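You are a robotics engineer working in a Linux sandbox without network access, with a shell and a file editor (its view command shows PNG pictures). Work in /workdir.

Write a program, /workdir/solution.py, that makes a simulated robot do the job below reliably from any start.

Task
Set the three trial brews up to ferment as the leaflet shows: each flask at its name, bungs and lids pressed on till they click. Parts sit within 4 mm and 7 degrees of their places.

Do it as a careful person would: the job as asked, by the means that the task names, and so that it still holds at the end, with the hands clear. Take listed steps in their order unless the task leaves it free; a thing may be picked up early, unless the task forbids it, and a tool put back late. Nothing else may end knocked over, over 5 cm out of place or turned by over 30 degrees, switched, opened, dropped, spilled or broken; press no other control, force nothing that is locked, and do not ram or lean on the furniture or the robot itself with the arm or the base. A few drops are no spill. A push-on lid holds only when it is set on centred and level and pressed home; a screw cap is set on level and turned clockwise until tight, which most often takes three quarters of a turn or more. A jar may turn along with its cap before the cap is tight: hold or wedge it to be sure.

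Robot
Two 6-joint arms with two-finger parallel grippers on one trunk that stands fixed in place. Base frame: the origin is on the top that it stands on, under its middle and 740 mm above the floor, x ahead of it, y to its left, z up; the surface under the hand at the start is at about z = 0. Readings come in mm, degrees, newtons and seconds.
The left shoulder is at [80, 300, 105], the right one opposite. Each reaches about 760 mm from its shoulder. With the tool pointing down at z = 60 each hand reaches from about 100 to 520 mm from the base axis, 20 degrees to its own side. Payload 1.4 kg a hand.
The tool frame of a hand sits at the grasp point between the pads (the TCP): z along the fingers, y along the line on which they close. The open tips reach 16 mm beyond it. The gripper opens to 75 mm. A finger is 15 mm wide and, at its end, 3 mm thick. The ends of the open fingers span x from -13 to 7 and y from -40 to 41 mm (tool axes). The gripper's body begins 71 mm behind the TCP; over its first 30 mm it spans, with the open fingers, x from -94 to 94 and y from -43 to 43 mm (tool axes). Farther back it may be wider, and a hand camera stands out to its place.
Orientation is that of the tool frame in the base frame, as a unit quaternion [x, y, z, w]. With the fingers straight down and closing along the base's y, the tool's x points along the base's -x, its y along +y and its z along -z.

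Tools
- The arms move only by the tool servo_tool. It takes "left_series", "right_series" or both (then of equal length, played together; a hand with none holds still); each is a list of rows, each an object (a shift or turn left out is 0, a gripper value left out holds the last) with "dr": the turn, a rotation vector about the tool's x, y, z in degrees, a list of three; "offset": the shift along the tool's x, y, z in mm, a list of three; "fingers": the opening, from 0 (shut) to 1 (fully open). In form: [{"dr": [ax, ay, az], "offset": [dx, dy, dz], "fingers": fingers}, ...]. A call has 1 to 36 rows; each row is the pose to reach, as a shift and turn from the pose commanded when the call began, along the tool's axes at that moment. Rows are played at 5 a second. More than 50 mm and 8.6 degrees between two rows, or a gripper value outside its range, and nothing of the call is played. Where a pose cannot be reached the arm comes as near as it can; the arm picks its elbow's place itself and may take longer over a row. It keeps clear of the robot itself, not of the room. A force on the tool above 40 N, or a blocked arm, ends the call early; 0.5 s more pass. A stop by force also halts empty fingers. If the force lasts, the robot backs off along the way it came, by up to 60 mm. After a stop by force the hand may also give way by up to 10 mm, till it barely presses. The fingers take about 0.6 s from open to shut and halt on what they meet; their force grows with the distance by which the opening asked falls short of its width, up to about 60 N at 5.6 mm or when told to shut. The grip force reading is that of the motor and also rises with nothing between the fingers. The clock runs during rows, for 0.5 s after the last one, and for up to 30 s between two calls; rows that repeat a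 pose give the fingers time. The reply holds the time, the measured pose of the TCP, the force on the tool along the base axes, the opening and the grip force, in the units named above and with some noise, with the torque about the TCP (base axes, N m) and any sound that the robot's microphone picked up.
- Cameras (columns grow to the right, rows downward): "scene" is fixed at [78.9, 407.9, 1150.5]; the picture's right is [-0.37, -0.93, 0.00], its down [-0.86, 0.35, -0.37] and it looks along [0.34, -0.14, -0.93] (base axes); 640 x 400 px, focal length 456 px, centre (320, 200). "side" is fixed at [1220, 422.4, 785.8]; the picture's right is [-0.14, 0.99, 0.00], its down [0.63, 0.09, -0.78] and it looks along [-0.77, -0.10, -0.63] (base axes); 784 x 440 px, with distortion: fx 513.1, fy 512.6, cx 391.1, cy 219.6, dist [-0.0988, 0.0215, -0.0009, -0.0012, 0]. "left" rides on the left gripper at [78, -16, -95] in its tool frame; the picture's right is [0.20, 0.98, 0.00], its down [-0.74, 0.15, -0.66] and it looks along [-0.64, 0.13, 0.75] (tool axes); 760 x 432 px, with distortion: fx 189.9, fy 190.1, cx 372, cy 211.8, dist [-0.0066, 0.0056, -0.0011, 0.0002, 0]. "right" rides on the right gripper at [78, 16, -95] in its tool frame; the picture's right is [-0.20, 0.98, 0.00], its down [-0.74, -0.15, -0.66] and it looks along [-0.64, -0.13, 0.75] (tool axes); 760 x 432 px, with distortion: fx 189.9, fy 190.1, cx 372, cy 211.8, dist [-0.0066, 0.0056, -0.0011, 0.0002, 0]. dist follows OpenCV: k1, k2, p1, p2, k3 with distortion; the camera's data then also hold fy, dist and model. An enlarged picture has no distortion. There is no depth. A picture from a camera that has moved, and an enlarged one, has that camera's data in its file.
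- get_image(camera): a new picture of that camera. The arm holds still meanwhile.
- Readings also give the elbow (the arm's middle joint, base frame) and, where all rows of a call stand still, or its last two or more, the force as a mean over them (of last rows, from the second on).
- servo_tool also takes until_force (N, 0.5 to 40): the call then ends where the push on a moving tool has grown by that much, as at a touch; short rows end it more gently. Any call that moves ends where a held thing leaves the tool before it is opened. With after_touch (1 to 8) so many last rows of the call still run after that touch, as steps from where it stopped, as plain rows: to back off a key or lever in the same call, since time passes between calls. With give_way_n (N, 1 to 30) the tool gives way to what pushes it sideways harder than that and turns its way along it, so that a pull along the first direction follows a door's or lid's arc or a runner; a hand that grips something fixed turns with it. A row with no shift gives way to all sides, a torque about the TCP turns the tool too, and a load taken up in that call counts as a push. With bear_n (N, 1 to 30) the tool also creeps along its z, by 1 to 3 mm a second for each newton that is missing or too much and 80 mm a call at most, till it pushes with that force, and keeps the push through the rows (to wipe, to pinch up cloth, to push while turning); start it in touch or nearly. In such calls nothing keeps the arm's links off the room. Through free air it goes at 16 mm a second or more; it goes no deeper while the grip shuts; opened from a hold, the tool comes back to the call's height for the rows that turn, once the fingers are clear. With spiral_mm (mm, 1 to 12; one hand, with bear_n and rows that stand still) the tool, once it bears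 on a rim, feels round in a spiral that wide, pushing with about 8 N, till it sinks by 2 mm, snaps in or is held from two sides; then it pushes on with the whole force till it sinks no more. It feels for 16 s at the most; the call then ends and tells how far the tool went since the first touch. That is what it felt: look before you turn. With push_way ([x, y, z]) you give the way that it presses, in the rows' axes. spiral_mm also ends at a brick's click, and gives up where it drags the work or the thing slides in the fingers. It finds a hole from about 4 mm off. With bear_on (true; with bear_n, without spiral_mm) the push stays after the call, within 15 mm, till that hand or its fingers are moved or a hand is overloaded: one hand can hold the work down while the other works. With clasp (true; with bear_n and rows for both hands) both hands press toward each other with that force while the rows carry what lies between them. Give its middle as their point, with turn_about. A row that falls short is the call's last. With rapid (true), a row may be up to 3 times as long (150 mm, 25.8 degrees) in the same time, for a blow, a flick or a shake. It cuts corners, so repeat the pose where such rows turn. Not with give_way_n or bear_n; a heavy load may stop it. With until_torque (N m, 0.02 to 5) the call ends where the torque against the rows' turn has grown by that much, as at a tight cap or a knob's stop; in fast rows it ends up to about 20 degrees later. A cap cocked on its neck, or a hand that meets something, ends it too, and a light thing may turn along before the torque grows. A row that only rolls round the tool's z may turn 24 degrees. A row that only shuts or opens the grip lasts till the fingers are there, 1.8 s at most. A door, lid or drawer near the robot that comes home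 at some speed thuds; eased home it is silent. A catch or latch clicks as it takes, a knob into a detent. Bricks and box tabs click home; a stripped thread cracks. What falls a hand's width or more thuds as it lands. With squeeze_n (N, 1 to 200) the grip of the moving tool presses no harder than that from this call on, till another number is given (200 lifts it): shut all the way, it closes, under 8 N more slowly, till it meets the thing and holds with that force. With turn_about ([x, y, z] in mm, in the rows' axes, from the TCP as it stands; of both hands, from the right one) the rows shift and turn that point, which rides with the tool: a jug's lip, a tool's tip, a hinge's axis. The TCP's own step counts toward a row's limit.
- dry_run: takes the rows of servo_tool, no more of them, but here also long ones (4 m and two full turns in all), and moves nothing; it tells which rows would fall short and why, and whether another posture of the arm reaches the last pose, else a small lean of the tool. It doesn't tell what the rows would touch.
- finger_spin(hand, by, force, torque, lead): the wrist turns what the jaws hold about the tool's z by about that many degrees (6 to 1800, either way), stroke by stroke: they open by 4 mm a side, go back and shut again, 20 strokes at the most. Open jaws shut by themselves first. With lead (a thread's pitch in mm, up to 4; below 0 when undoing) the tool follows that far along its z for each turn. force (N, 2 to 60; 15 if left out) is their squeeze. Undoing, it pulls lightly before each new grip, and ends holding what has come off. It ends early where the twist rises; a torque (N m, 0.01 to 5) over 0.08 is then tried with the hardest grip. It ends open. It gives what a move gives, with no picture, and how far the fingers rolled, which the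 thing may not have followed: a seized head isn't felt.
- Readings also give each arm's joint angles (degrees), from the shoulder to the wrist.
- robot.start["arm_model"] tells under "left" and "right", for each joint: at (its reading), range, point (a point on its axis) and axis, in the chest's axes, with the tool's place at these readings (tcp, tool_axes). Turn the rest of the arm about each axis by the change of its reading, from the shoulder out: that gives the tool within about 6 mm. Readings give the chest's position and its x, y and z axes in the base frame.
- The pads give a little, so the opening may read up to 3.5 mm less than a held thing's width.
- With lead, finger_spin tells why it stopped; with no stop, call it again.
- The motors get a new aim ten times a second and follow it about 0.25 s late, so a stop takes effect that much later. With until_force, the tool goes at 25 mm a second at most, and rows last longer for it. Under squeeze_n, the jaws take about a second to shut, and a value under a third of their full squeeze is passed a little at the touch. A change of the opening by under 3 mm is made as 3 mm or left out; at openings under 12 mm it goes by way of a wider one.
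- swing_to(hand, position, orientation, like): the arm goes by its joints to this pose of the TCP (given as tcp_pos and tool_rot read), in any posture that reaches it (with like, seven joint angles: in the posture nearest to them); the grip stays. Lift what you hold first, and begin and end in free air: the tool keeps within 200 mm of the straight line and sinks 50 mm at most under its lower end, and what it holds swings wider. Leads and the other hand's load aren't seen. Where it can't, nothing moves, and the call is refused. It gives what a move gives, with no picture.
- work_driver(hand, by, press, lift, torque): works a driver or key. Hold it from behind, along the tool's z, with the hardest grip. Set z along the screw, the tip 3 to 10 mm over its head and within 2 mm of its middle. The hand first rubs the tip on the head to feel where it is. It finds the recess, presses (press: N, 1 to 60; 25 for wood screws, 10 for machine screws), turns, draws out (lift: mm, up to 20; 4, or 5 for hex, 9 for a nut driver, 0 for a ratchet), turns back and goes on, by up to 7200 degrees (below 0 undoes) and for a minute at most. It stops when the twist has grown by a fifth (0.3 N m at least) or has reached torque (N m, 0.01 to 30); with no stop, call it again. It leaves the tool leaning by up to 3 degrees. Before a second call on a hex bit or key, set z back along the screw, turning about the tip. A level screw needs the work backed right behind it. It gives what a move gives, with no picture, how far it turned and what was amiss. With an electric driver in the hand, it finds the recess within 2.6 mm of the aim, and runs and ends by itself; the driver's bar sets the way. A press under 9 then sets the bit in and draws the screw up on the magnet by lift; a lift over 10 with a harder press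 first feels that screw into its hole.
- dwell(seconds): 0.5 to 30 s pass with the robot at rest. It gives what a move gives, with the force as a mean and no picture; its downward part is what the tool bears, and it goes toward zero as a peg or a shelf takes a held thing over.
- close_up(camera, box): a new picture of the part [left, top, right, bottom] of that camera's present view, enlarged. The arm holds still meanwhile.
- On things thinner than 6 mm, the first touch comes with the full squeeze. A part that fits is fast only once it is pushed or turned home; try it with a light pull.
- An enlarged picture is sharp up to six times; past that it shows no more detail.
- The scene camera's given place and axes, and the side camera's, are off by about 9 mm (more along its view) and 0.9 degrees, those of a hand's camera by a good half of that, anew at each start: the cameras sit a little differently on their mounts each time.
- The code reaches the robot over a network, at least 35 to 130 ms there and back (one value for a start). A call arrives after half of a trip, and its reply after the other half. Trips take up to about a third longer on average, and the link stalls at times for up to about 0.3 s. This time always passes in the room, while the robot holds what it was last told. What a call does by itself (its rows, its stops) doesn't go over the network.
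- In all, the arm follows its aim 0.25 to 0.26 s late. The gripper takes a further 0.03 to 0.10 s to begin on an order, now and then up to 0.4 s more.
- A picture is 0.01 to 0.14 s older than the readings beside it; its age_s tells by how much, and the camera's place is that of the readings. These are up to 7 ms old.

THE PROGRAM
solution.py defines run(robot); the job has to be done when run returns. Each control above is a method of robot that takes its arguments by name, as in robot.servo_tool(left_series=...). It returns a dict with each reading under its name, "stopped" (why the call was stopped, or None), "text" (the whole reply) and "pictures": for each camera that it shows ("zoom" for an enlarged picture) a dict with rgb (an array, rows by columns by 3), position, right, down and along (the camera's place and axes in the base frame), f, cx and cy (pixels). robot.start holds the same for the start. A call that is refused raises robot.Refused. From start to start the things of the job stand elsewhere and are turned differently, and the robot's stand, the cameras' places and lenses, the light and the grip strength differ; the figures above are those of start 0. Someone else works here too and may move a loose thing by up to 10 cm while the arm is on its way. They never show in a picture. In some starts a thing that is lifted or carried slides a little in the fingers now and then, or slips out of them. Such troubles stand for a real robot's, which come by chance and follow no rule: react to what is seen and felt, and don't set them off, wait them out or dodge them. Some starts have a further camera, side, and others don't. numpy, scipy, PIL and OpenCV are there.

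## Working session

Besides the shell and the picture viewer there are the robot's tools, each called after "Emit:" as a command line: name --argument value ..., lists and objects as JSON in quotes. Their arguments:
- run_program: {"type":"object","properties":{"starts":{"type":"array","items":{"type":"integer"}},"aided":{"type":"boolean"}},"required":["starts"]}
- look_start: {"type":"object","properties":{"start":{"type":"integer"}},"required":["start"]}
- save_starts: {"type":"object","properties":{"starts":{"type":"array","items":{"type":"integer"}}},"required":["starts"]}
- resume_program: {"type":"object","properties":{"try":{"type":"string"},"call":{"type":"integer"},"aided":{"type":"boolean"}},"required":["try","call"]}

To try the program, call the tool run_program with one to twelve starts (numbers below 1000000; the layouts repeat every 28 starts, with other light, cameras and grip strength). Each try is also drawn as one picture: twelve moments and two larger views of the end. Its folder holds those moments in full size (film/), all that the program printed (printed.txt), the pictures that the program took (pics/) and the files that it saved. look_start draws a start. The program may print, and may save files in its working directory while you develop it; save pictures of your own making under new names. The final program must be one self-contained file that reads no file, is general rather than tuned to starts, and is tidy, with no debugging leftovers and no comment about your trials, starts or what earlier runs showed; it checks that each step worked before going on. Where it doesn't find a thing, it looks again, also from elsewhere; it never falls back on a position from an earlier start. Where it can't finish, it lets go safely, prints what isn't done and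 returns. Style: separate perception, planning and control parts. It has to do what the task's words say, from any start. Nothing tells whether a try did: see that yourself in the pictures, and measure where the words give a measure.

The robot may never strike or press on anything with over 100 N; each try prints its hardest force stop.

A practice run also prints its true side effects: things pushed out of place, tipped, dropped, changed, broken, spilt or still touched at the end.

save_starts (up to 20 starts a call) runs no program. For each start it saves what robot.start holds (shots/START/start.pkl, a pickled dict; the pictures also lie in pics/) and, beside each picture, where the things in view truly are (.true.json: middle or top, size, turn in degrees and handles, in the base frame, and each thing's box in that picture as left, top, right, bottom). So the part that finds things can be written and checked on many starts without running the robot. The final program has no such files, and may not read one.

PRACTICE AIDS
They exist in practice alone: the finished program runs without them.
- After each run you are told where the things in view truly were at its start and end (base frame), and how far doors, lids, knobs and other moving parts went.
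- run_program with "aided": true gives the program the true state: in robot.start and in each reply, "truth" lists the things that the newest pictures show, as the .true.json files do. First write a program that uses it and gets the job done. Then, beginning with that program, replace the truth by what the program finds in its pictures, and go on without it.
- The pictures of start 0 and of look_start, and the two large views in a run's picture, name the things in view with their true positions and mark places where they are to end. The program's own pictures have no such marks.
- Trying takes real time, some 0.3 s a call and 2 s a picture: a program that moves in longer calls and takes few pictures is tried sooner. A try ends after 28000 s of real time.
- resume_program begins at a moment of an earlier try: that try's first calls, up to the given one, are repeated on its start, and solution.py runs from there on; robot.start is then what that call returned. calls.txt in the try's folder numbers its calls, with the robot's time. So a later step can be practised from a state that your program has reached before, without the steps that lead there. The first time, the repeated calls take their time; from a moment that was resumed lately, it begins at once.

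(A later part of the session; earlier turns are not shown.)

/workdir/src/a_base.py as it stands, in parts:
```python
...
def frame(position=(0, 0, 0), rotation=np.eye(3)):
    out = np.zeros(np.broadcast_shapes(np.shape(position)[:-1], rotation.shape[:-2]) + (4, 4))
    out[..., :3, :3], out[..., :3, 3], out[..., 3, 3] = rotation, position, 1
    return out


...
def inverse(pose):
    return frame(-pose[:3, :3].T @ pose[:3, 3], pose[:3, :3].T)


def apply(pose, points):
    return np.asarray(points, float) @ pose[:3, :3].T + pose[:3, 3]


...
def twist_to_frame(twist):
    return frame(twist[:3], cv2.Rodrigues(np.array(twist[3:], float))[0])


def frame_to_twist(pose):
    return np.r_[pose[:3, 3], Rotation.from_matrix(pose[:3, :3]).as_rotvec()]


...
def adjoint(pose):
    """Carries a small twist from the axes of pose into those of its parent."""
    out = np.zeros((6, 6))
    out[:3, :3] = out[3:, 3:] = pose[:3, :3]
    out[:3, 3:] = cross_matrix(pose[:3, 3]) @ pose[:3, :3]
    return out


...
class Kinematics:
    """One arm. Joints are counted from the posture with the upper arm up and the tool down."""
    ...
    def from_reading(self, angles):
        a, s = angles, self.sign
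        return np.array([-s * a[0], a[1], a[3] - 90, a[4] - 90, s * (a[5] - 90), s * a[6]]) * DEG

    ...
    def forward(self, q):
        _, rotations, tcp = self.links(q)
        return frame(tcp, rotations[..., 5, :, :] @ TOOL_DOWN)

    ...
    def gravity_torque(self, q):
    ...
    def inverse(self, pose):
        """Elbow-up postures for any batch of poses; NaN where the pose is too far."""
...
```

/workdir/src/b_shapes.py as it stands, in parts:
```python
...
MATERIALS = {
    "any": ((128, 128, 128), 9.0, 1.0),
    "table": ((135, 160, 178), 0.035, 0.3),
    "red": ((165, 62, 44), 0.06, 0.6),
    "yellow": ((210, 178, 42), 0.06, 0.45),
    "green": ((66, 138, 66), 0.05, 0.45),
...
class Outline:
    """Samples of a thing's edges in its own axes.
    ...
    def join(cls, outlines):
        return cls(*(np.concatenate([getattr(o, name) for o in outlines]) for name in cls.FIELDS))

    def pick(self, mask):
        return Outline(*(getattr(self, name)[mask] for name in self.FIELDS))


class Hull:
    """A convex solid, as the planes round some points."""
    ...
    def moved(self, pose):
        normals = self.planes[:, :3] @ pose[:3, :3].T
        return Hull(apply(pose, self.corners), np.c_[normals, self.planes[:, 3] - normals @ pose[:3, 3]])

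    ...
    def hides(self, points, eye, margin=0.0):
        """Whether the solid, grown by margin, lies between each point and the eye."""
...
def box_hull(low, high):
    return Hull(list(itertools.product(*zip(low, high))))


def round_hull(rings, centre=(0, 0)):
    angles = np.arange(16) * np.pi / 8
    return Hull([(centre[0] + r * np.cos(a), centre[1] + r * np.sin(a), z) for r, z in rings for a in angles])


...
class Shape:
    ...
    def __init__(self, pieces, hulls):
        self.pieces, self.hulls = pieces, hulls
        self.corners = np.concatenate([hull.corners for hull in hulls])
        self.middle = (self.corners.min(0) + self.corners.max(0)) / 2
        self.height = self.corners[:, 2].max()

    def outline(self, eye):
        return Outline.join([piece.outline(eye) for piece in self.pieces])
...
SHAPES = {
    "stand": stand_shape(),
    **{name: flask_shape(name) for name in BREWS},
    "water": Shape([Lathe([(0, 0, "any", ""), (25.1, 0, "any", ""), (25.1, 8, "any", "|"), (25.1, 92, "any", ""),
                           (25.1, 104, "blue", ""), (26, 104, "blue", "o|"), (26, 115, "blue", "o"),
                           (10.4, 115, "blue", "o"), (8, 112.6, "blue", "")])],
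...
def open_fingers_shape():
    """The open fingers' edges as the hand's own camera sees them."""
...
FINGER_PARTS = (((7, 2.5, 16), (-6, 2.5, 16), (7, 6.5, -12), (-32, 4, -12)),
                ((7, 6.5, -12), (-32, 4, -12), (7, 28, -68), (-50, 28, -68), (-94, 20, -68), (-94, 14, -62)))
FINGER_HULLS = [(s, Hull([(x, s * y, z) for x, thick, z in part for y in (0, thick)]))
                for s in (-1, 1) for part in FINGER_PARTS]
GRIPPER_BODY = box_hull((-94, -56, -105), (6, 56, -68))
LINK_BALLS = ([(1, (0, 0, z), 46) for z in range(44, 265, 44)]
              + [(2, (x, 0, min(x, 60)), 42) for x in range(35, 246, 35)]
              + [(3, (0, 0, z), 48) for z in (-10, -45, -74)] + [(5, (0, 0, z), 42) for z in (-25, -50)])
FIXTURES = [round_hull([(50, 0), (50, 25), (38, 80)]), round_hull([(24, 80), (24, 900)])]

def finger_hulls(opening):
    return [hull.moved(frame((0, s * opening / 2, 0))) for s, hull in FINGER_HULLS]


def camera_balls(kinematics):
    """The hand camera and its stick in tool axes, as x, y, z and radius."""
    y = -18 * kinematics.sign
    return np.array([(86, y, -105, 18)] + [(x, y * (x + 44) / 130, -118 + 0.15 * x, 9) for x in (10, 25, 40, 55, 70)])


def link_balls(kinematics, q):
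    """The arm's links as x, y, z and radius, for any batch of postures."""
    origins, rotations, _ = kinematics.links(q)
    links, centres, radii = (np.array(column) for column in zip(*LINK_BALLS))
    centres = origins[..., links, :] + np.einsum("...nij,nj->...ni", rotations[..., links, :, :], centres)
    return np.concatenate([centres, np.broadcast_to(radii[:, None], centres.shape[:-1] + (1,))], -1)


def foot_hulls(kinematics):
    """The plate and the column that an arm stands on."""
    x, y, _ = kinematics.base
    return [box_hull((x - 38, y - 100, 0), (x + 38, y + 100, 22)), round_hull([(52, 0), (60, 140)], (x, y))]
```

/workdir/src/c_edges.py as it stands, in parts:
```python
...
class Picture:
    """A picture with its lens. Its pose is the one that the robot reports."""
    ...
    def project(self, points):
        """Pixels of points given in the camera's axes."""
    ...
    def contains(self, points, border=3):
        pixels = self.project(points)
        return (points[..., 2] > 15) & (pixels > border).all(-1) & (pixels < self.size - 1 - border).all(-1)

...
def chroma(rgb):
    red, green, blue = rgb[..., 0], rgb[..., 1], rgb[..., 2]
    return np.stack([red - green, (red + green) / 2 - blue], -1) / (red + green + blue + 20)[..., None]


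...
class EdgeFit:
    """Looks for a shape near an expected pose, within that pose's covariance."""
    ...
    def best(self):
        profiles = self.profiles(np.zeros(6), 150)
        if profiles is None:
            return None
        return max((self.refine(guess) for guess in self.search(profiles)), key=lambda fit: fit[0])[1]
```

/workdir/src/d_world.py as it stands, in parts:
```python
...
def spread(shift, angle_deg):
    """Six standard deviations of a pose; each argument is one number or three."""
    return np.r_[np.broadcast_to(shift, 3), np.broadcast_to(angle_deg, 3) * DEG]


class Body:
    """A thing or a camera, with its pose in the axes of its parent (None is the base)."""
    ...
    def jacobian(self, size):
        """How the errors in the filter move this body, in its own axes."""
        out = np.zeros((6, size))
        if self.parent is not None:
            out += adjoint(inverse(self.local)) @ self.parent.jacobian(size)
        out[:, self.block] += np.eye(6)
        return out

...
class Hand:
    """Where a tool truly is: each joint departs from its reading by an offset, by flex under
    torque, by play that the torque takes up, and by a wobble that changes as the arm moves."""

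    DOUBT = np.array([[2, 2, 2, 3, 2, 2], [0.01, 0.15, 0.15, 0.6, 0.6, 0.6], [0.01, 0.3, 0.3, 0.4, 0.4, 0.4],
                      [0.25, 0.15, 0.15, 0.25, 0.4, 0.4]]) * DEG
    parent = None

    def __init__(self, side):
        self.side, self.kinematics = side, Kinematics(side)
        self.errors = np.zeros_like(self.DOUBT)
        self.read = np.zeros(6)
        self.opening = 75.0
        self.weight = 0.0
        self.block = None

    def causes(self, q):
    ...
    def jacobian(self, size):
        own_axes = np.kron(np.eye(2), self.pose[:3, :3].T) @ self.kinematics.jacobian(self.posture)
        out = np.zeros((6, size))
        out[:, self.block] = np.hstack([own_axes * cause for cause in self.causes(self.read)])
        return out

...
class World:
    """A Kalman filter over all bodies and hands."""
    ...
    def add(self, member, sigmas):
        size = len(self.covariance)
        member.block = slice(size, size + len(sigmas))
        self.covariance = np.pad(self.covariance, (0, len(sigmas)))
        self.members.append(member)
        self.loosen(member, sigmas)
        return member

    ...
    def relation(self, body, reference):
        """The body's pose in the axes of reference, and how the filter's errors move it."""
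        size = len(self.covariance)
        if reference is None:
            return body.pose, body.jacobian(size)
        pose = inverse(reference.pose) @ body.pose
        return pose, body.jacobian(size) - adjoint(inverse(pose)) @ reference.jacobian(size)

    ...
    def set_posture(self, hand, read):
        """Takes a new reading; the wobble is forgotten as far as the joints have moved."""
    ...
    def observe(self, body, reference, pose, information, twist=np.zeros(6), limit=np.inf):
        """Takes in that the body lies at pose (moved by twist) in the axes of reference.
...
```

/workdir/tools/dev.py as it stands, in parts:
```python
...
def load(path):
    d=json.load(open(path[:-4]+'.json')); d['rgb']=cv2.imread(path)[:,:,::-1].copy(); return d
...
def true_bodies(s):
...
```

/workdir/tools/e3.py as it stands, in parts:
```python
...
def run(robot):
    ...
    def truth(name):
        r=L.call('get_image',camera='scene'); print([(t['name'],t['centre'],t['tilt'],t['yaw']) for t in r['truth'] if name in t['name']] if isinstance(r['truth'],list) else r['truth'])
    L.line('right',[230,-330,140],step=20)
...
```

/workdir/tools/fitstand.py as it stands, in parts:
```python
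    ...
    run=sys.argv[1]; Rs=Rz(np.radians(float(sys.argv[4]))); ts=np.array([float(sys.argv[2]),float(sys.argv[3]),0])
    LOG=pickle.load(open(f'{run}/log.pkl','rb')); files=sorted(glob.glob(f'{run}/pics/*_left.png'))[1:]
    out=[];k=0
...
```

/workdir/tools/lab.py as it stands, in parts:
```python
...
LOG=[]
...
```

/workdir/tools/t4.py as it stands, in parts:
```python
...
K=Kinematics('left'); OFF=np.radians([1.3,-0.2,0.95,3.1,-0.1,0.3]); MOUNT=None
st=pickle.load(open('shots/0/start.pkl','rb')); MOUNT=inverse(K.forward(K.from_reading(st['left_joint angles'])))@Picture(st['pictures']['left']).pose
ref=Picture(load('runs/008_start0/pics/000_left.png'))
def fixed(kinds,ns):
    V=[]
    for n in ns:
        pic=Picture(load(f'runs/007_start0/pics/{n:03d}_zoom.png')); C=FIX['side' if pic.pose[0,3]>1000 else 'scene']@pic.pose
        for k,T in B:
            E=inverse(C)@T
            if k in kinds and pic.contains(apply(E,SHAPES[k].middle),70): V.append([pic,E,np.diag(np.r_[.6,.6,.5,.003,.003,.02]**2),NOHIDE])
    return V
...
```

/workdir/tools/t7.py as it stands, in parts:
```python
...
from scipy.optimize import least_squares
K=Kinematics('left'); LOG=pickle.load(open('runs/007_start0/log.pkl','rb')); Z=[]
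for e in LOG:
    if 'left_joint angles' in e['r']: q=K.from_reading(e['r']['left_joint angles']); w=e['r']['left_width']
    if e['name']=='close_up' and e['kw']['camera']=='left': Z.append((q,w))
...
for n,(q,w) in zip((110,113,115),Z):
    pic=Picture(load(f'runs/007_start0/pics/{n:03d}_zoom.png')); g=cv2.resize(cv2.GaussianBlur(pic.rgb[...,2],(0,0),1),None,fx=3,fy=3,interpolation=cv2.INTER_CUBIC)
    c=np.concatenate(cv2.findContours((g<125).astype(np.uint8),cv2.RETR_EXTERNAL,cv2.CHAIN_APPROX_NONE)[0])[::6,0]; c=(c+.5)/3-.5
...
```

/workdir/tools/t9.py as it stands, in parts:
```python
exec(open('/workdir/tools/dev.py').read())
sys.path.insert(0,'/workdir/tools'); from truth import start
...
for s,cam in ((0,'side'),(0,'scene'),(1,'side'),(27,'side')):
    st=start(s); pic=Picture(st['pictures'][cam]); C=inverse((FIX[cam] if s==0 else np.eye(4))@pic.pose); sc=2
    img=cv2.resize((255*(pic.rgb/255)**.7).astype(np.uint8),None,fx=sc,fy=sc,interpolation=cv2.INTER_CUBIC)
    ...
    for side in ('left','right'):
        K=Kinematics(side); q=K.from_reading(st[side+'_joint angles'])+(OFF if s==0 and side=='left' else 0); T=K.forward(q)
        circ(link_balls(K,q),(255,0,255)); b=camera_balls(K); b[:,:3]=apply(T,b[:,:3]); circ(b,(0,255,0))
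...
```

View /workdir/out/a.png

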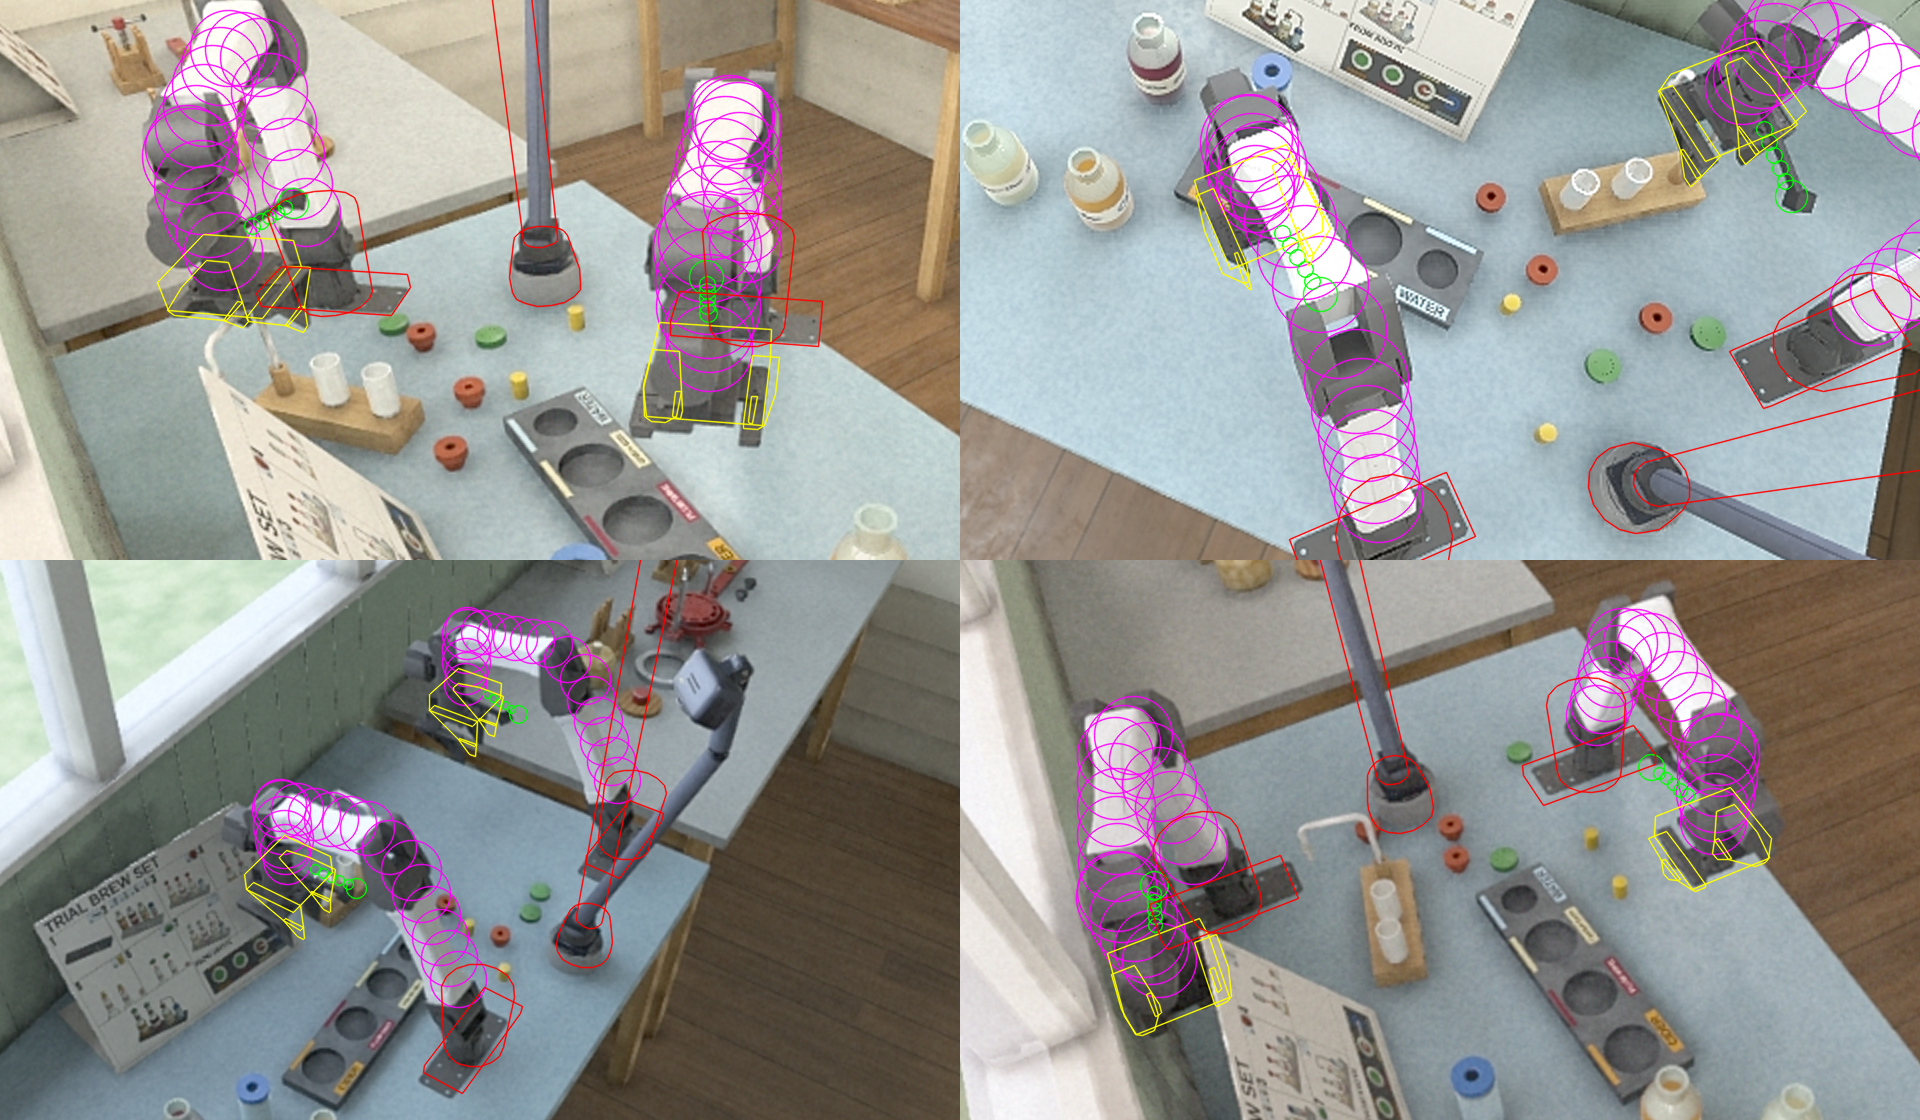

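```bash
cd /workdir; python3 - <<'E'
exec(open('/workdir/tools/dev.py').read())
sys.path.insert(0,'/workdir/tools'); from truth import start
def hit(s,cam,u,v):
    p=Picture(start(s)['pictures'][cam]); d=p.pose[:3,:3]@np.r_[(np.array([u,v])-p.centre)/p.focal,1]; c=p.pose[:3,3]; return c-d*c[1]/d[1]
print(hit(5,'scene',60,85),hit(5,'scene',10,35),hit(22,'scene',630,208),hit(27,'scene',620,20),hit(8,'scene',5,245),hit(25,'scene',440,399))
E
cat > src/e_eyes.py <<'E'
# ======================================================================================
# PERCEPTION: taking pictures and reading things from them
# ======================================================================================

class Camera(Body):
    """A fixed camera, or one that rides on a hand."""

    def __init__(self, name, data, hand):
        self.lens = Picture(data)
        self.mount = self.lens.pose if hand is None else inverse(hand.pose) @ self.lens.pose
        self.balance = np.ones(3)
        super().__init__(name, self.mount, hand)

    def sees(self, points):
        return self.lens.contains(apply(inverse(self.pose), points))

    def box_round(self, points, margin):
        """The part of the view that holds these points, with a margin in mm; None if it has none of them."""
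        points = apply(inverse(self.pose), points)
        points = points[points[:, 2] > 15]
        if not self.lens.contains(points).any():
            return None
        pixels, pad = self.lens.project(points), margin * self.lens.focal / points[:, 2:]
        low, high = np.maximum((pixels - pad).min(0), 0), np.minimum((pixels + pad).max(0), self.lens.size)
        half = np.maximum(high - low, self.lens.size / 6) / 2
        middle = np.clip((low + high) / 2, half, self.lens.size - half)
        return [int(v) for v in (*(middle - half), *(middle + half))]


class Group:
    """Several bodies as one shape, in the axes of the first."""

    def __init__(self, bodies, hidden):
        self.bodies, self.hidden = bodies, hidden
        self.poses = [inverse(bodies[0].pose) @ body.pose for body in bodies]

    def outline(self, eye):
        parts = []
        for body, pose in zip(self.bodies, self.poses):
            part = body.shape.outline(apply(inverse(pose), eye))
            part = part.pick(part.seen & ~self.hidden(body, apply(body.pose, part.points)))
            parts.append(Outline(apply(pose, part.points), part.tangents @ pose[:3, :3].T,
                                 part.inward @ pose[:3, :3].T, part.inner, part.outer, True))
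        return Outline.join(parts)


class Eyes:
    """Takes pictures and feeds what they show into the world's filter."""

    GOOD = 0.42          # the share of a thing's edges that must be found

    def __init__(self, robot, world):
        self.robot, self.world = robot, world
        self.rng = np.random.default_rng(0)
        self.cameras = {}
        for name, data in robot.start["pictures"].items():
            hand = world.hands.get(name)
            doubt = spread((3, 3, 6), 0.5) if hand else spread((6, 6, 12), 0.8)
            self.cameras[name] = world.add(Camera(name, data, hand), doubt)
        self.fixed = [camera for camera in self.cameras.values() if camera.parent is None]
        self.fixed.sort(key=lambda camera: camera.pose[2, 2])

    def take(self, camera, box=None):
        if box is None:
            data = self.robot.get_image(camera=camera.kind)["pictures"][camera.kind]
        else:
            data = self.robot.close_up(camera=camera.kind, box=box)["pictures"]["zoom"]
        picture, hand = Picture(data, camera.balance), camera.parent
        if hand is not None:
            read = hand.kinematics.inverse(picture.pose @ inverse(camera.mount))
            if np.abs(read - hand.read).max() < 1.5 * DEG:
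                self.world.set_posture(hand, read)
        return picture

    # ---------------------------------------------------------------- what hides what

    def robot_parts(self, camera):
        """The robot as hulls and balls, less what lies round this camera."""
        hulls, balls = list(FIXTURES), []
        for hand in self.world.hands.values():
            pose = hand.pose
            hulls += [hull.moved(pose) for hull in finger_hulls(hand.opening) + [GRIPPER_BODY]]
            hulls += foot_hulls(hand.kinematics)
            balls.append(link_balls(hand.kinematics, hand.posture))
            if camera.parent is not hand:
                own = camera_balls(hand.kinematics)
                balls.append(np.c_[apply(pose, own[:, :3]), own[:, 3]])
        return hulls, np.concatenate(balls)

    def hidden_test(self, camera):
        """A function that tells which points of a body the camera can't see for other things."""
        eye = camera.pose[:3, 3]
        robot_hulls, balls = self.robot_parts(camera)
        things = {thing: thing.hulls() for thing in self.world.things}
        margin = 0.5 if camera.parent else 3.0

        def hidden(body, points):
            length = np.linalg.norm(points - eye, axis=1)
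            rays = (points - eye) / length[:, None]
            along = np.clip(rays @ (balls[:, :3] - eye).T, 0, length[:, None])
            out = (np.linalg.norm(eye + along[..., None] * rays[:, None] - balls[:, :3], axis=2) < balls[:, 3]).any(1)
            for hull in robot_hulls:
                out |= hull.hides(points, eye, margin)
            for thing, hulls in things.items():
                if thing is not body:
                    touching = thing is body.parent or thing.parent is body
                    for hull in hulls:
                        out |= hull.hides(points, eye, -0.3 if touching else 1.0)
            return out

        return hidden

    def in_view(self, camera, body):
        """The share of a body's edges that the camera would see now."""
        outline = body.shape.outline(apply(inverse(body.pose), camera.pose[:3, 3]))
        points = apply(body.pose, outline.points[outline.seen])
        return np.mean(camera.sees(points) & ~self.hidden_test(camera)(body, points)) if len(points) else 0.0

    # ---------------------------------------------------------------- measuring

    def sight(self, camera, picture, body, shape=None):
        """Fits a body to a picture, without believing it yet."""
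        expected, _ = self.world.relation(body, camera)
        covariance = self.world.doubt(body, camera) + np.diag(spread(0.4, 0.4) ** 2)
        test, pose = self.hidden_test(camera), camera.pose

        def hidden(points):
            return np.zeros(len(points), bool) if shape else test(body, apply(pose, points))

        return EdgeFit(picture, shape or body.shape, expected, covariance, hidden, self.rng).best()

    def believe(self, camera, body, sighting, floor=None):
        """Takes a sighting in, with the errors that a picture has beyond its noise."""
        middle = np.zeros(3) if body.shape is None else body.shape.middle
        ray = apply(inverse(sighting.pose), np.zeros(3)) - middle
        errors = np.diag((spread(0.15, 0.35) if floor is None else floor) ** 2)
        errors[:3, :3] += np.outer(ray, ray) * 0.003 ** 2
        about_middle = adjoint(frame(middle))
        errors = about_middle @ errors @ about_middle.T
        information = np.linalg.solve(np.eye(6) + sighting.information @ errors, sighting.information)
        return self.world.observe(body, camera, sighting.pose, information, sighting.twist, limit=6.5)

    def measure(self, camera, picture, body, least=GOOD):
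        sighting = self.sight(camera, picture, body)
        return sighting is not None and sighting.quality > least and self.believe(camera, body, sighting)

    def close_up(self, camera, bodies, points=None):
        """A picture that just holds these bodies, or these points on them."""
        if points is None:
            points = np.concatenate([apply(body.pose, body.shape.corners) for body in bodies])
        doubt = max(np.sqrt(np.diag(self.world.doubt(body, camera))[:3].max()) for body in bodies)
        box = camera.box_round(points, 5 + 2.5 * doubt)
        return None if box is None else self.take(camera, box)

    def look(self, camera, bodies, points=None):
        """Measures bodies in one close-up; gives those that were seen."""
        picture = self.close_up(camera, bodies, points)
        return [body for body in bodies if picture is not None and self.measure(camera, picture, body)]

    def look_round(self, camera):
        """Measures the things that stand in the camera's whole view, which calibrates it and its arm."""
        picture = self.take(camera)
        eye = camera.pose[:3, 3]
        near = [thing for thing in self.world.things if thing.kind != "leaflet" and not self.held(thing)
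                and thing.shape.size / np.linalg.norm(apply(thing.pose, thing.shape.middle) - eye) > 0.1
                and self.in_view(camera, thing) > 0.3]
        near.sort(key=lambda thing: -thing.shape.size)
        if near and np.diag(self.world.doubt(near[0], camera))[3:].max() > DEG ** 2:
            sighting = self.sight(camera, picture, near[0], Group(near, self.hidden_test(camera)))
            if sighting is None or sighting.quality < 0.35:
                return []
            self.believe(camera, near[0], sighting, spread(3, 0.7))
        return [thing for thing in near if self.measure(camera, picture, thing, 0.5)]

    @staticmethod
    def held(body):
        return isinstance(body.parent, Hand)

    # ---------------------------------------------------------------- setting the cameras up

    def balance_colours(self, camera, picture):
        """Takes out the camera's colour cast, judging by the bench between the robot's feet and ahead."""
        points = self.rng.uniform((60, -350, 0), (560, 500, 0), (4000, 3))
        points = points[camera.sees(points)]
        points = points[~self.hidden_test(camera)(None, points)] if self.world.things else points
        if len(points) < 50:
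            return
        colours = picture.colours(picture.project(apply(inverse(camera.pose), points))[None])[0]
        bench = np.array(MATERIALS["table"][0], float)
        miss = np.linalg.norm(chroma(colours) - chroma(bench), axis=1)
        colour = np.median(colours[miss <= np.percentile(miss, 40)], axis=0)
        for _ in range(3):
            colour = np.median(colours[np.linalg.norm(chroma(colours) - chroma(colour), axis=1) < 0.04], axis=0)
        gain = bench / colour
        camera.balance = camera.balance * np.clip(gain / gain.mean(), 0.75, 1.33)

    def find_fingers(self, camera):
        """Measures how a hand camera sits, from the open fingers in its picture."""
        hand, shape = camera.parent, open_fingers_shape()
        picture = self.take(camera, camera.box_round(apply(hand.pose, shape.corners), 10))
        expected, _ = self.world.relation(hand, camera)
        sighting = EdgeFit(picture, shape, expected, self.world.doubt(hand, camera),
                           lambda points: np.zeros(len(points), bool), self.rng).best()
        return sighting is not None and sighting.quality > 0.55 and self.believe(camera, hand, sighting, spread(0.5, 0.8))


E
python3 - <<'E'
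s=open('/workdir/src/b_shapes.py').read()
s=s.replace('''        self.height = self.corners[:, 2].max()
''','''        self.height = self.corners[:, 2].max()
        self.size = np.ptp(self.corners, axis=0).max()
''')
s=s.replace('''LINK_BALLS = ([(1, (0, 0, z), 46) for z in range(44, 265, 44)]
              + [(2, (x, 0, min(x, 60)), 42) for x in range(35, 246, 35)]
              + [(3, (0, 0, z), 48) for z in (-10, -45, -74)] + [(5, (0, 0, z), 42) for z in (-25, -50)])''',
'''LINK_BALLS = ([(1, (0, 0, z), 44) for z in range(44, 221, 44)] + [(1, (0, 0, 264), 56)]
              + [(2, (x, 0, min(x, 60)), 42) for x in range(35, 246, 35)]
              + [(3, (x, 0, z), 44) for x, z in ((0, -10), (0, -45), (0, -74), (35, -45), (60, -70))]
              + [(5, (0, 0, z), 42) for z in (-25, -50)])''')
s=s.replace("(-94, 20, -68), (-94, 14, -62)","(-100, 20, -68), (-100, 14, -62)").replace("box_hull((-94, -56, -105), (6, 56, -68))","box_hull((-100, -56, -105), (6, 56, -68))")
open('/workdir/src/b_shapes.py','w').write(s)
s=open('/workdir/src/d_world.py').read()
s=s.replace("    parent = None\n\n    def __init__(self, side):","    parent = shape = None\n\n    def __init__(self, side):")
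open('/workdir/src/d_world.py','w').write(s)
E
cat > tools/t10.py <<'E'
exec(open('/workdir/tools/dev.py').read())
D='runs/007_start0/pics/'; LOG=pickle.load(open('runs/007_start0/log.pkl','rb'))
class Fake:
    start=dict(LOG[0]['r']) if 'left_joint angles' in LOG[0]['r'] else None
    def get_image(s,camera): return {'pictures':{camera:load(s.next)}}
    def close_up(s,camera,box): return {'pictures':{'zoom':load(s.next)}}
rb=Fake(); rb.start=pickle.load(open('shots/0/start.pkl','rb'))
W=World()
for side,h in W.hands.items(): h.read=h.kinematics.from_reading(rb.start[side+'_joint angles'])
E=Eyes(rb,W); cam=E.cameras['left']; H=W.hands['left']
for k,T in true_bodies(0): W.things.append(W.add(Body(k,T),spread((.35,.35,.05),(.03,.03,.3))))
W.hands['right'].read=np.radians([-60,-20,0,-60,0,0])
rb.next=D+'110_zoom.png'; print(E.find_fingers(cam),frame_to_twist(inverse(cam.mount)@cam.local))
files=sorted(glob.glob(D+'*_left.png'))[1:]; Q=[]; q=None
for e in LOG:
    if 'left_joint angles' in e['r']: q=H.kinematics.from_reading(e['r']['left_joint angles']); c=H.kinematics.inverse(frame(*e['cmd']['left']))
    if e['name']=='get_image' and e['kw']['camera']=='left': Q.append((q,c))
S=[]; bel=E.believe
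def believe(camera,body,s,floor=None):
    ok=bel(camera,body,s,floor)
    if floor is None and ok: S[-1]['s'].append((W.things.index(body),s.pose,s.twist,s.information,s.quality))
    return ok
E.believe=believe
for i,(f,(q,c)) in enumerate(zip(files,Q)):
    rb.next=f; W.set_posture(H,q); S.append(dict(s=[],cmd=c)); t=time.time()
    if i==0: E.balance_colours(cam,E.take(cam)); print(cam.balance)
    before=H.pose; seen=E.look_round(cam); S[-1]['q']=H.read.copy(); d=frame_to_twist(inverse(before)@H.pose)
    print(f[-12:-9],np.degrees(q).round(),d[:3].round(1),np.degrees(d[3:]).round(1),''.join(b.kind[0] for b in seen),round(time.time()-t,1))
print(np.degrees(H.errors)); print(np.degrees(np.sqrt(np.diag(W.covariance)[H.block])).reshape(-1,6)); print(frame_to_twist(inverse(cam.mount)@cam.local))
pickle.dump((S,[(b.kind,b.local) for b in W.things],cam.mount,cam.local),open('out/cal0.pkl','wb'))
E
python3 tools/t10.py
```

```text
[ 72.64   0.   582.4 ] [ 74.52   0.   694.71] [-91.34   0.   359.26] [-362.42    0.    406.66] [-21.15   0.   589.69] [-15.23   0.   334.61]
True [ 4.52 -0.73  0.91 -0.   -0.    0.  ]Traceback (most recent call last):
  File "/workdir/tools/t10.py", line 26, in <module>
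    if i==0: E.balance_colours(cam,E.take(cam)); print(cam.balance)
             ~~~~~~~~~~~~~~~~~^^^^^^^^^^^^^^^^^
  File "<string>", line 1095, in balance_colours
  File "<string>", line 1016, in hidden
AttributeError: 'NoneType' object has no attribute 'parent'
```

```bash
cd /workdir; python3 - <<'E'
exec(open('/workdir/tools/dev.py').read())
sys.path.insert(0,'/workdir/tools'); from truth import start
pics=[Picture(start(s)['pictures'][c]) for s in range(28) for c in ('scene','side')]
xs=np.arange(-250,250,4.)
for z in (120,250,400,550,700,800,900):
    P=np.stack(np.broadcast_arrays(xs[:,None],xs[None,:],z),-1).astype(float); acc=0;n=0
    for p in pics:
        C=apply(inverse(p.pose),P); c=p.colours(p.project(C)); h=chroma(c); ok=p.contains(C)
        acc=acc+ok*((h[...,1]<-.04)&(np.abs(h[...,0]+.02)<.025)&(c.mean(-1)<110)); n=n+ok
    a=cv2.GaussianBlur(acc/(n+3),(0,0),2); i,j=np.unravel_index(a.argmax(),a.shape); print(z,xs[i],xs[j],a.max().round(2),n[i,j])
E
sed -i 's/touching = thing is body.parent or thing.parent is body/touching = body is not None and (thing is body.parent or thing.parent is body)/' src/e_eyes.py; python3 tools/t10.py
```

```text
120 -10.0 -2.0 0.41 56
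250 -50.0 2.0 0.45 51
400 -102.0 6.0 0.37 41
550 -154.0 -2.0 0.24 30
700 -142.0 2.0 0.14 13
800 -166.0 210.0 0.1 11
900 -70.0 -250.0 0.07 5
True [ 4.52 -0.73  0.91 -0.   -0.    0.  ]
[0.95 1.   1.05]
035 [-21.  14.  -5. -26. -11. -25.] [ 8.3  4.6 -0.9] [ 0.9  3.4 -1.6] shpwccbbf 1.0
038 [-38.  -8.   5. -10.   1. -33.] [2.8 2.5 4.5] [ 0.  -0.4  0.2] stpwcl 0.4
040 [ 13.  12. -10. -13.  -5. -63.] [-11.2  -3.3   1.6] [ 0.2 -1.2  0.4] cgwcc 0.5
043 [-24. -34.  29. -28.  13. -14.] [1.  0.9 7.2] [-1.  -0.3  0.7] hcpgwcc 0.4
045 [-11. -16.   9. -17.   2. -15.] [-1.5 -1.   1. ] [-0.2  0.1  0.4] tcgwc 0.4
048 [-47. -31.  21. -17.  27.  43.] [0.8 2.6 2.7] [-1.5  0.5  0.9] cpgwc 0.4
050 [-34. -36.  27. -18.  19.  49.] [1.3 1.2 0.3] [-0.5  0.2  0.8] cp 0.3
052 [-40.  -7.  19. -43.   9.  19.] [1.5 1.9 0.1] [-0.7  0.6  0.3] shtcpgccbb 0.5
055 [ -0. -20.  25. -24.   5.  18.] [-1.4 -4.7 -0.6] [ 0.4 -0.1  0.1] scpg 0.3
057 [ -5.  21. -28. -11.  -1.   5.] [-0.7 -3.  -0.3] [-0.1 -0.3 -0.2] scpgw 0.3
060 [  6.  -1.  20. -37. -11.  -0.] [-2.1 -4.9  1.6] [-0.  -0.1 -0.1] spb 0.2
062 [ -8.  -1.  18. -50.  -1.  26.] [ 1.7 -1.   1. ] [-0.1  0.4 -0.2] spw 0.2
065 [ 25. -21.  33. -43. -24. -53.] [-1.4 -3.8  2.1] [ 0.9 -0.4 -0.6] cpgw 0.5
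067 [ -8.  11.  -7. -18.  -2. -41.] [-1.3  0.7 -1.5] [ 0.  -0.3 -0.1] shcpwcc 0.4
070 [-21.  -3.  23. -35.  15.  58.] [ 0.3 -1.4 -0.2] [ 0.1 -0.2  0.2] sc 0.2
073 [ 18. -12.  29. -41. -33. -34.] [-1.6 -1.7  2.4] [ 0.2  0.2 -0.3] tcgw 0.4
075 [-20.  10.   8. -38.  -4. -10.] [ 0.8  2.2 -1.8] [-0.4  0.3  0. ] shtcpccbb 0.4
078 [-39. -12.  13. -17.   8.  19.] [-0.2  3.6 -0.1] [-0.8 -0.1  0.3] shcgwcbf 0.5
080 [-26. -11.  28. -47. -15.   5.] [ 1.7  3.7 -1.7] [-1.   0.3  0.2] shtcpccbbf 0.5
082 [-31. -14.  31. -42. -13.  -6.] [ 1.8  5.4 -1.8] [-0.6  0.2 -0.1] shplbbbf 0.4
085 [-20. -32.  24. -22.   1.  39.] [0.4 0.3 0.6] [-0.2 -0.   0.3] cpw 0.3
087 [-13.  14.  -0. -25. -12. -12.] [-0.9 -0.8 -1.9] [-0.6  0.1  0. ] shtcccbbf 0.4
090 [-18. -22.  31. -45. -18.  15.] [ 0.5  3.  -0.1] [-0.9  0.1 -0.2] shcgwccbbf 0.5
092 [-26. -25.  36. -49. -11.  20.] [ 0.5  3.3 -0.2] [-0.6  0.1  0. ] shcgccbbf 0.5
094 [-15.  -6.  30. -54.  20.  -2.] [-0.6 -4.8 -0.1] [ 0.7 -0.2  0.5] scpg 0.4
097 [ -8.  18.  -6. -13.  -0. -69.] [-2.3  2.8 -1.3] [-0.2 -0.9  0. ] spw 0.3
099 [-27.  -1.   5. -26.  -2. -13.] [ 1.7  2.7 -0.6] [-0.4  0.4 -0. ] shcpwccbbf 0.5
102 [-13. -35.  40. -45.  14.   9.] [-0.2 -2.3  2.2] [0.5 0.  0.5] pgb 0.4
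104 [-31. -20.  31. -16.   4.  73.] [-3.4 -1.5  2.1] [-0.4 -0.8 -0.3] sbf 0.3
107 [-31.   9. -14.  -6.  -3. -41.] [ 2.3  2.2 -2.1] [-0.3  0.4 -0.1] stpwcbb 0.4
119 [ 24. -12.  51. -74.   1.   1.] [ 1.2 -1.9 -0.7] [0.5 0.1 0.4] w 0.3
[[ 0.81  1.74 -2.56  2.36  0.27  0.02]
 [ 0.   -0.12  0.32 -0.36 -0.15 -0.  ]
 [ 0.    0.04 -0.06  0.43 -0.08 -0.  ]
 [-0.22  0.02  0.04  0.1  -0.37 -0.22]]
[[0.07 0.32 0.66 0.31 0.12 0.37]
 [0.01 0.02 0.1  0.23 0.57 0.6 ]
 [0.01 0.3  0.3  0.31 0.15 0.4 ]
 [0.18 0.13 0.13 0.21 0.21 0.27]]
[ 5.08  0.97  3.38  0.01 -0.01 -0.01]
```

```bash
cd /workdir; python3 - <<'E'
s=open('/workdir/src/b_shapes.py').read()
s=s.replace("FIXTURES = [round_hull([(50, 0), (50, 25), (38, 80)]), round_hull([(24, 80), (24, 900)])]","""MAST = [round_hull([(50, 0), (50, 25), (40, 90)]),
        Hull(np.r_[round_hull([(22, 80)], (3, 0)).corners, round_hull([(24, 600)], (-170, 0)).corners])]""")
open('/workdir/src/b_shapes.py','w').write(s)
E
sed -i 's/FIXTURES/MAST/' src/e_eyes.py
cat > tools/t11.py <<'E'
exec(open('/workdir/tools/dev.py').read())
S,TH,MOUNT,LOC=pickle.load(open('out/cal0.pkl','rb')); K=Kinematics('left'); S=[s for s in S if s['s']]
prev=None
for s in S:
    s['g']=K.gravity_torque(s['q']); s['dir']=np.sign(s['q']-prev) if prev is not None else np.zeros(6); prev=s['q']; s['lag']=s['cmd']-s['q']
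    s['m']=[]
    for i,pose,tw,I,qq in s['s']:
        mid=SHAPES[TH[i][0]].middle; ray=inverse(pose)[:3,3]-mid; e=np.diag(spread(.2,.35)**2); e[:3,:3]+=np.outer(ray,ray)*.004**2; A=adjoint(frame(mid)); e=A@e@A.T
        if TH[i][0]=='stand': e*=.2
        I=np.linalg.solve(np.eye(6)+I@e,I); w,V=np.linalg.eigh((I+I.T)/2); s['m'].append((i,pose,tw,(V*np.sqrt(np.maximum(w,0))).T))
TERMS=dict(off=(lambda s:np.ones(6),3),flex=(lambda s:s['g'],np.array([.01,.3,.3,1,1,1])),play=(lambda s:np.tanh(s['g']/.1),.5),dir=(lambda s:s['dir'],.5),lag=(lambda s:np.degrees(s['lag']),.5),
  lags=(lambda s:np.sign(s['lag']),.5),scale=(lambda s:s['q'],2),sin=(lambda s:np.sin(s['q']),1.5),cos=(lambda s:np.cos(s['q']),1.5),s2=(lambda s:np.sin(2*s['q']),.5),c2=(lambda s:np.cos(2*s['q']),.5))
def fit(terms,wob,extra=(),verbose=True):
    sd=[np.broadcast_to(TERMS[t][1],6)*DEG for t in terms]+[spread((3,3,6),.5)]+[spread((.35,.35,.05),(.03,.03,.3))]*len(TH)+[spread(2,.5)*(1 if 'base' in extra else 1e-3),spread(2,.5)*(1 if 'tool' in extra else 1e-3)]+[np.broadcast_to(wob,6)*DEG]*len(S)
    sd=np.array(sd); x=np.zeros_like(sd); n=len(terms); nb=n+1+len(TH); N=x.size
    for it in range(6):
        H=np.diag(1/sd.ravel()**2); g=-x.ravel()/sd.ravel()**2; cost=((x/sd)**2).sum()
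        for k,s in enumerate(S):
            c=np.array([TERMS[t][0](s) for t in terms]); q=s['q']+(c*x[:n]).sum(0)+x[nb+2+k]; T=twist_to_frame(x[nb])@K.forward(q); L=MOUNT@twist_to_frame(x[n]); C=T@L
            Jq=adjoint(inverse(L))@np.kron(np.eye(2),T[:3,:3].T)@K.jacobian(q); Jc=np.zeros((6,N))
            for j in range(n): Jc[:,6*j:6*j+6]=Jq*c[j]
            Jc[:,6*n:6*n+6]=np.eye(6); Jc[:,6*(nb+2+k):6*(nb+3+k)]=Jq; Jc[:,6*nb:6*nb+6]=adjoint(inverse(C))
            for i,pose,tw,Wh in s['m']:
                E=inverse(C)@TH[i][1]@twist_to_frame(x[n+1+i]); J=-adjoint(inverse(E))@Jc; J[:,6*(n+1+i):6*(n+2+i)]+=np.eye(6)
                r=Wh@(tw-frame_to_twist(inverse(pose)@E)); J=Wh@J; w=1 if it<2 else 1/(1+r@r/12); H+=w*J.T@J; g+=w*J.T@r; cost+=12*np.log1p(r@r/12)
        x+=np.linalg.solve(H,g).reshape(x.shape)
    C=np.sqrt(np.diag(np.linalg.inv(H))).reshape(x.shape); ev=cost+np.linalg.slogdet(H)[1]+2*np.log(sd).sum()
    print(terms,extra,wob,'cost',round(cost),'ev',round(ev),'wob',np.degrees(x[nb+2:]).std(0))
    if verbose:
        for j,t in enumerate(terms): print('    ',t,np.degrees(x[j]),'+-',np.degrees(C[j]))
        print('     eye',x[n,:3],np.degrees(x[n,3:]),'base',x[nb,:3],np.degrees(x[nb,3:]))
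    return x[nb+2:]
if __name__=='__main__':
    for t in (['off'],['off','flex'],['off','flex','play'],['off','flex','dir'],['off','flex','lag'],['off','flex','lags'],['off','flex','scale'],['off','flex','sin','cos']): fit(t,.2,verbose=False)
    fit(['off','flex'],.2,('base',),False)
    fit(['off','flex','play','dir','lag','scale'],.1,('base',))
E
python3 tools/t11.py
```

```text
Traceback (most recent call last):
  File "/workdir/tools/t11.py", line 1, in <module>
    exec(open('/workdir/tools/dev.py').read())
    ~~~~^^^^^^^^^^^^^^^^^^^^^^^^^^^^^^^^^^^^^^
  File "<string>", line 2, in <module>
  File "<string>", line 520, in <module>
  File "<string>", line 273, in round_hull
  File "<string>", line 246, in __init__
  File "scipy/spatial/_qhull.pyx", line 2492, in scipy.spatial._qhull.ConvexHull.__init__
  File "scipy/spatial/_qhull.pyx", line 356, in scipy.spatial._qhull._Qhull.__init__
scipy.spatial._qhull.QhullError: QH6154 Qhull precision error: Initial simplex is flat (facet 1 is coplanar with the interior point)

While executing:  | qhull i Qt
Options selected for Qhull 2020.2.r 2020/08/31:
  run-id 1597244871  incidence  Qtriangulate  _pre-merge  _zero-centrum
  _max-width 44  Error-roundoff 1e-13  _one-merge 7.2e-13  _near-inside 3.6e-12
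  Visible-distance 2.1e-13  U-max-coplanar 2.1e-13  Width-outside 4.1e-13
  _wide-facet 1.2e-12  _maxoutside 8.3e-13

The input to qhull appears to be less than 3 dimensional, or a
computation has overflowed.

Qhull could not construct a clearly convex simplex from points:
- p4(v4):     3    22    80
- p12(v3):     3   -22    80
- p0(v2):    25     0    80
- p8(v1):   -19 2.7e-15    80

The center point is coplanar with a facet, or a vertex is coplanar
with a neighboring facet.  The maximum round off error for
computing distances is 1e-13.  The center point, facets and distances
to the center point are as follows:

center point        3 6.736e-16       80

facet p12 p0 p8 distance=    0
facet p4 p0 p8 distance=    0
facet p4 p12 p8 distance=    0
facet p4 p12 p0 distance=    0

These points either have a maximum or minimum x-coordinate, or
they maximize the determinant for k coordinates.  Trial points
are first selected from points that maximize a coordinate.

The min and max coordinates for each dimension are:
  0:       -19        25  difference=   44
  1:       -22        22  difference=   44
  2:        80        80  difference=    0

If the input should be full dimensional, you have several options that
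may determine an initial simplex:
  - use 'QJ'  to joggle the input and make it full dimensional
  - use 'QbB' to scale the points to the unit cube
  - use 'QR0' to randomly rotate the input for different maximum points
  - use 'Qs'  to search all points for the initial simplex
  - use 'En'  to specify a maximum roundoff error less than 1e-13.
  - trace execution with 'T3' to see the determinant for each point.

If the input is lower dimensional:
  - use 'QJ' to joggle the input and make it full dimensional
  - use 'Qbk:0Bk:0' to delete coordinate k from the input.  You should
    pick the coordinate with the least range.  The hull will have the
    correct topology.
  - determine the flat containing the points, rotate the points
    into a coordinate plane, and delete the other coordinates.
  - add one or more points to make the input full dimensional.
```

```bash
cd /workdir; python3 - <<'E'
s=open('/workdir/src/b_shapes.py').read()
s=s.replace("Hull(np.r_[round_hull([(22, 80)], (3, 0)).corners, round_hull([(24, 600)], (-170, 0)).corners])]","Hull([(x + dx, y, z) for x, z in ((3, 80), (-170, 600)) for dx in (-22, 22) for y in (-22, 22)])]")
open('/workdir/src/b_shapes.py','w').write(s)
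E
python3 tools/t11.py 2>&1 | tail -25
```

```text
['off'] () 0.2 cost 1433 ev 2146 wob [0.32 0.29 0.27 0.26 0.33 0.26]
['off', 'flex'] () 0.2 cost 1373 ev 2098 wob [0.31 0.22 0.19 0.25 0.32 0.25]
['off', 'flex', 'play'] () 0.2 cost 1369 ev 2097 wob [0.31 0.22 0.19 0.24 0.32 0.25]
['off', 'flex', 'dir'] () 0.2 cost 1318 ev 2073 wob [0.25 0.22 0.17 0.26 0.3  0.28]
['off', 'flex', 'lag'] () 0.2 cost 1315 ev 2060 wob [0.25 0.22 0.17 0.26 0.3  0.27]
['off', 'flex', 'lags'] () 0.2 cost 1323 ev 2078 wob [0.23 0.23 0.18 0.26 0.3  0.28]
['off', 'flex', 'scale'] () 0.2 cost 1300 ev 2052 wob [0.19 0.2  0.19 0.28 0.28 0.32]
['off', 'flex', 'sin', 'cos'] () 0.2 cost 1291 ev 2049 wob [0.18 0.19 0.19 0.28 0.27 0.31]
['off', 'flex'] ('base',) 0.2 cost 882 ev 1636 wob [0.13 0.07 0.04 0.07 0.09 0.07]
['off', 'flex', 'play', 'dir', 'lag', 'scale'] ('base',) 0.1 cost 897 ev 1576 wob [0.05 0.04 0.02 0.03 0.04 0.03]
     off [ 1.77  0.41  0.15  2.9  -0.02  0.67] +- [0.32 0.81 0.99 0.3  0.08 0.47]
     flex [ 0.    0.03  0.11  0.25  0.1  -0.  ] +- [0.01 0.11 0.15 0.22 0.96 1.  ]
     play [ 0.    0.01  0.    0.22  0.08 -0.  ] +- [0.5  0.49 0.49 0.23 0.12 0.5 ]
     dir [-0.08 -0.03 -0.    0.01 -0.    0.03] +- [0.04 0.04 0.07 0.05 0.06 0.05]
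     lag [-0.24  0.02  0.01 -0.02 -0.11 -0.15] +- [0.13 0.09 0.12 0.1  0.15 0.12]
     scale [ 0.08 -0.01  0.04  0.14 -0.26 -0.02] +- [0.1  0.9  0.15 0.22 0.51 0.06]
     eye [ 2.51  0.21 -0.8 ] [ 0.05  0.15 -0.04] base [ 6.74  4.76 -1.9 ] [-0.2  -1.03 -1.77]
```

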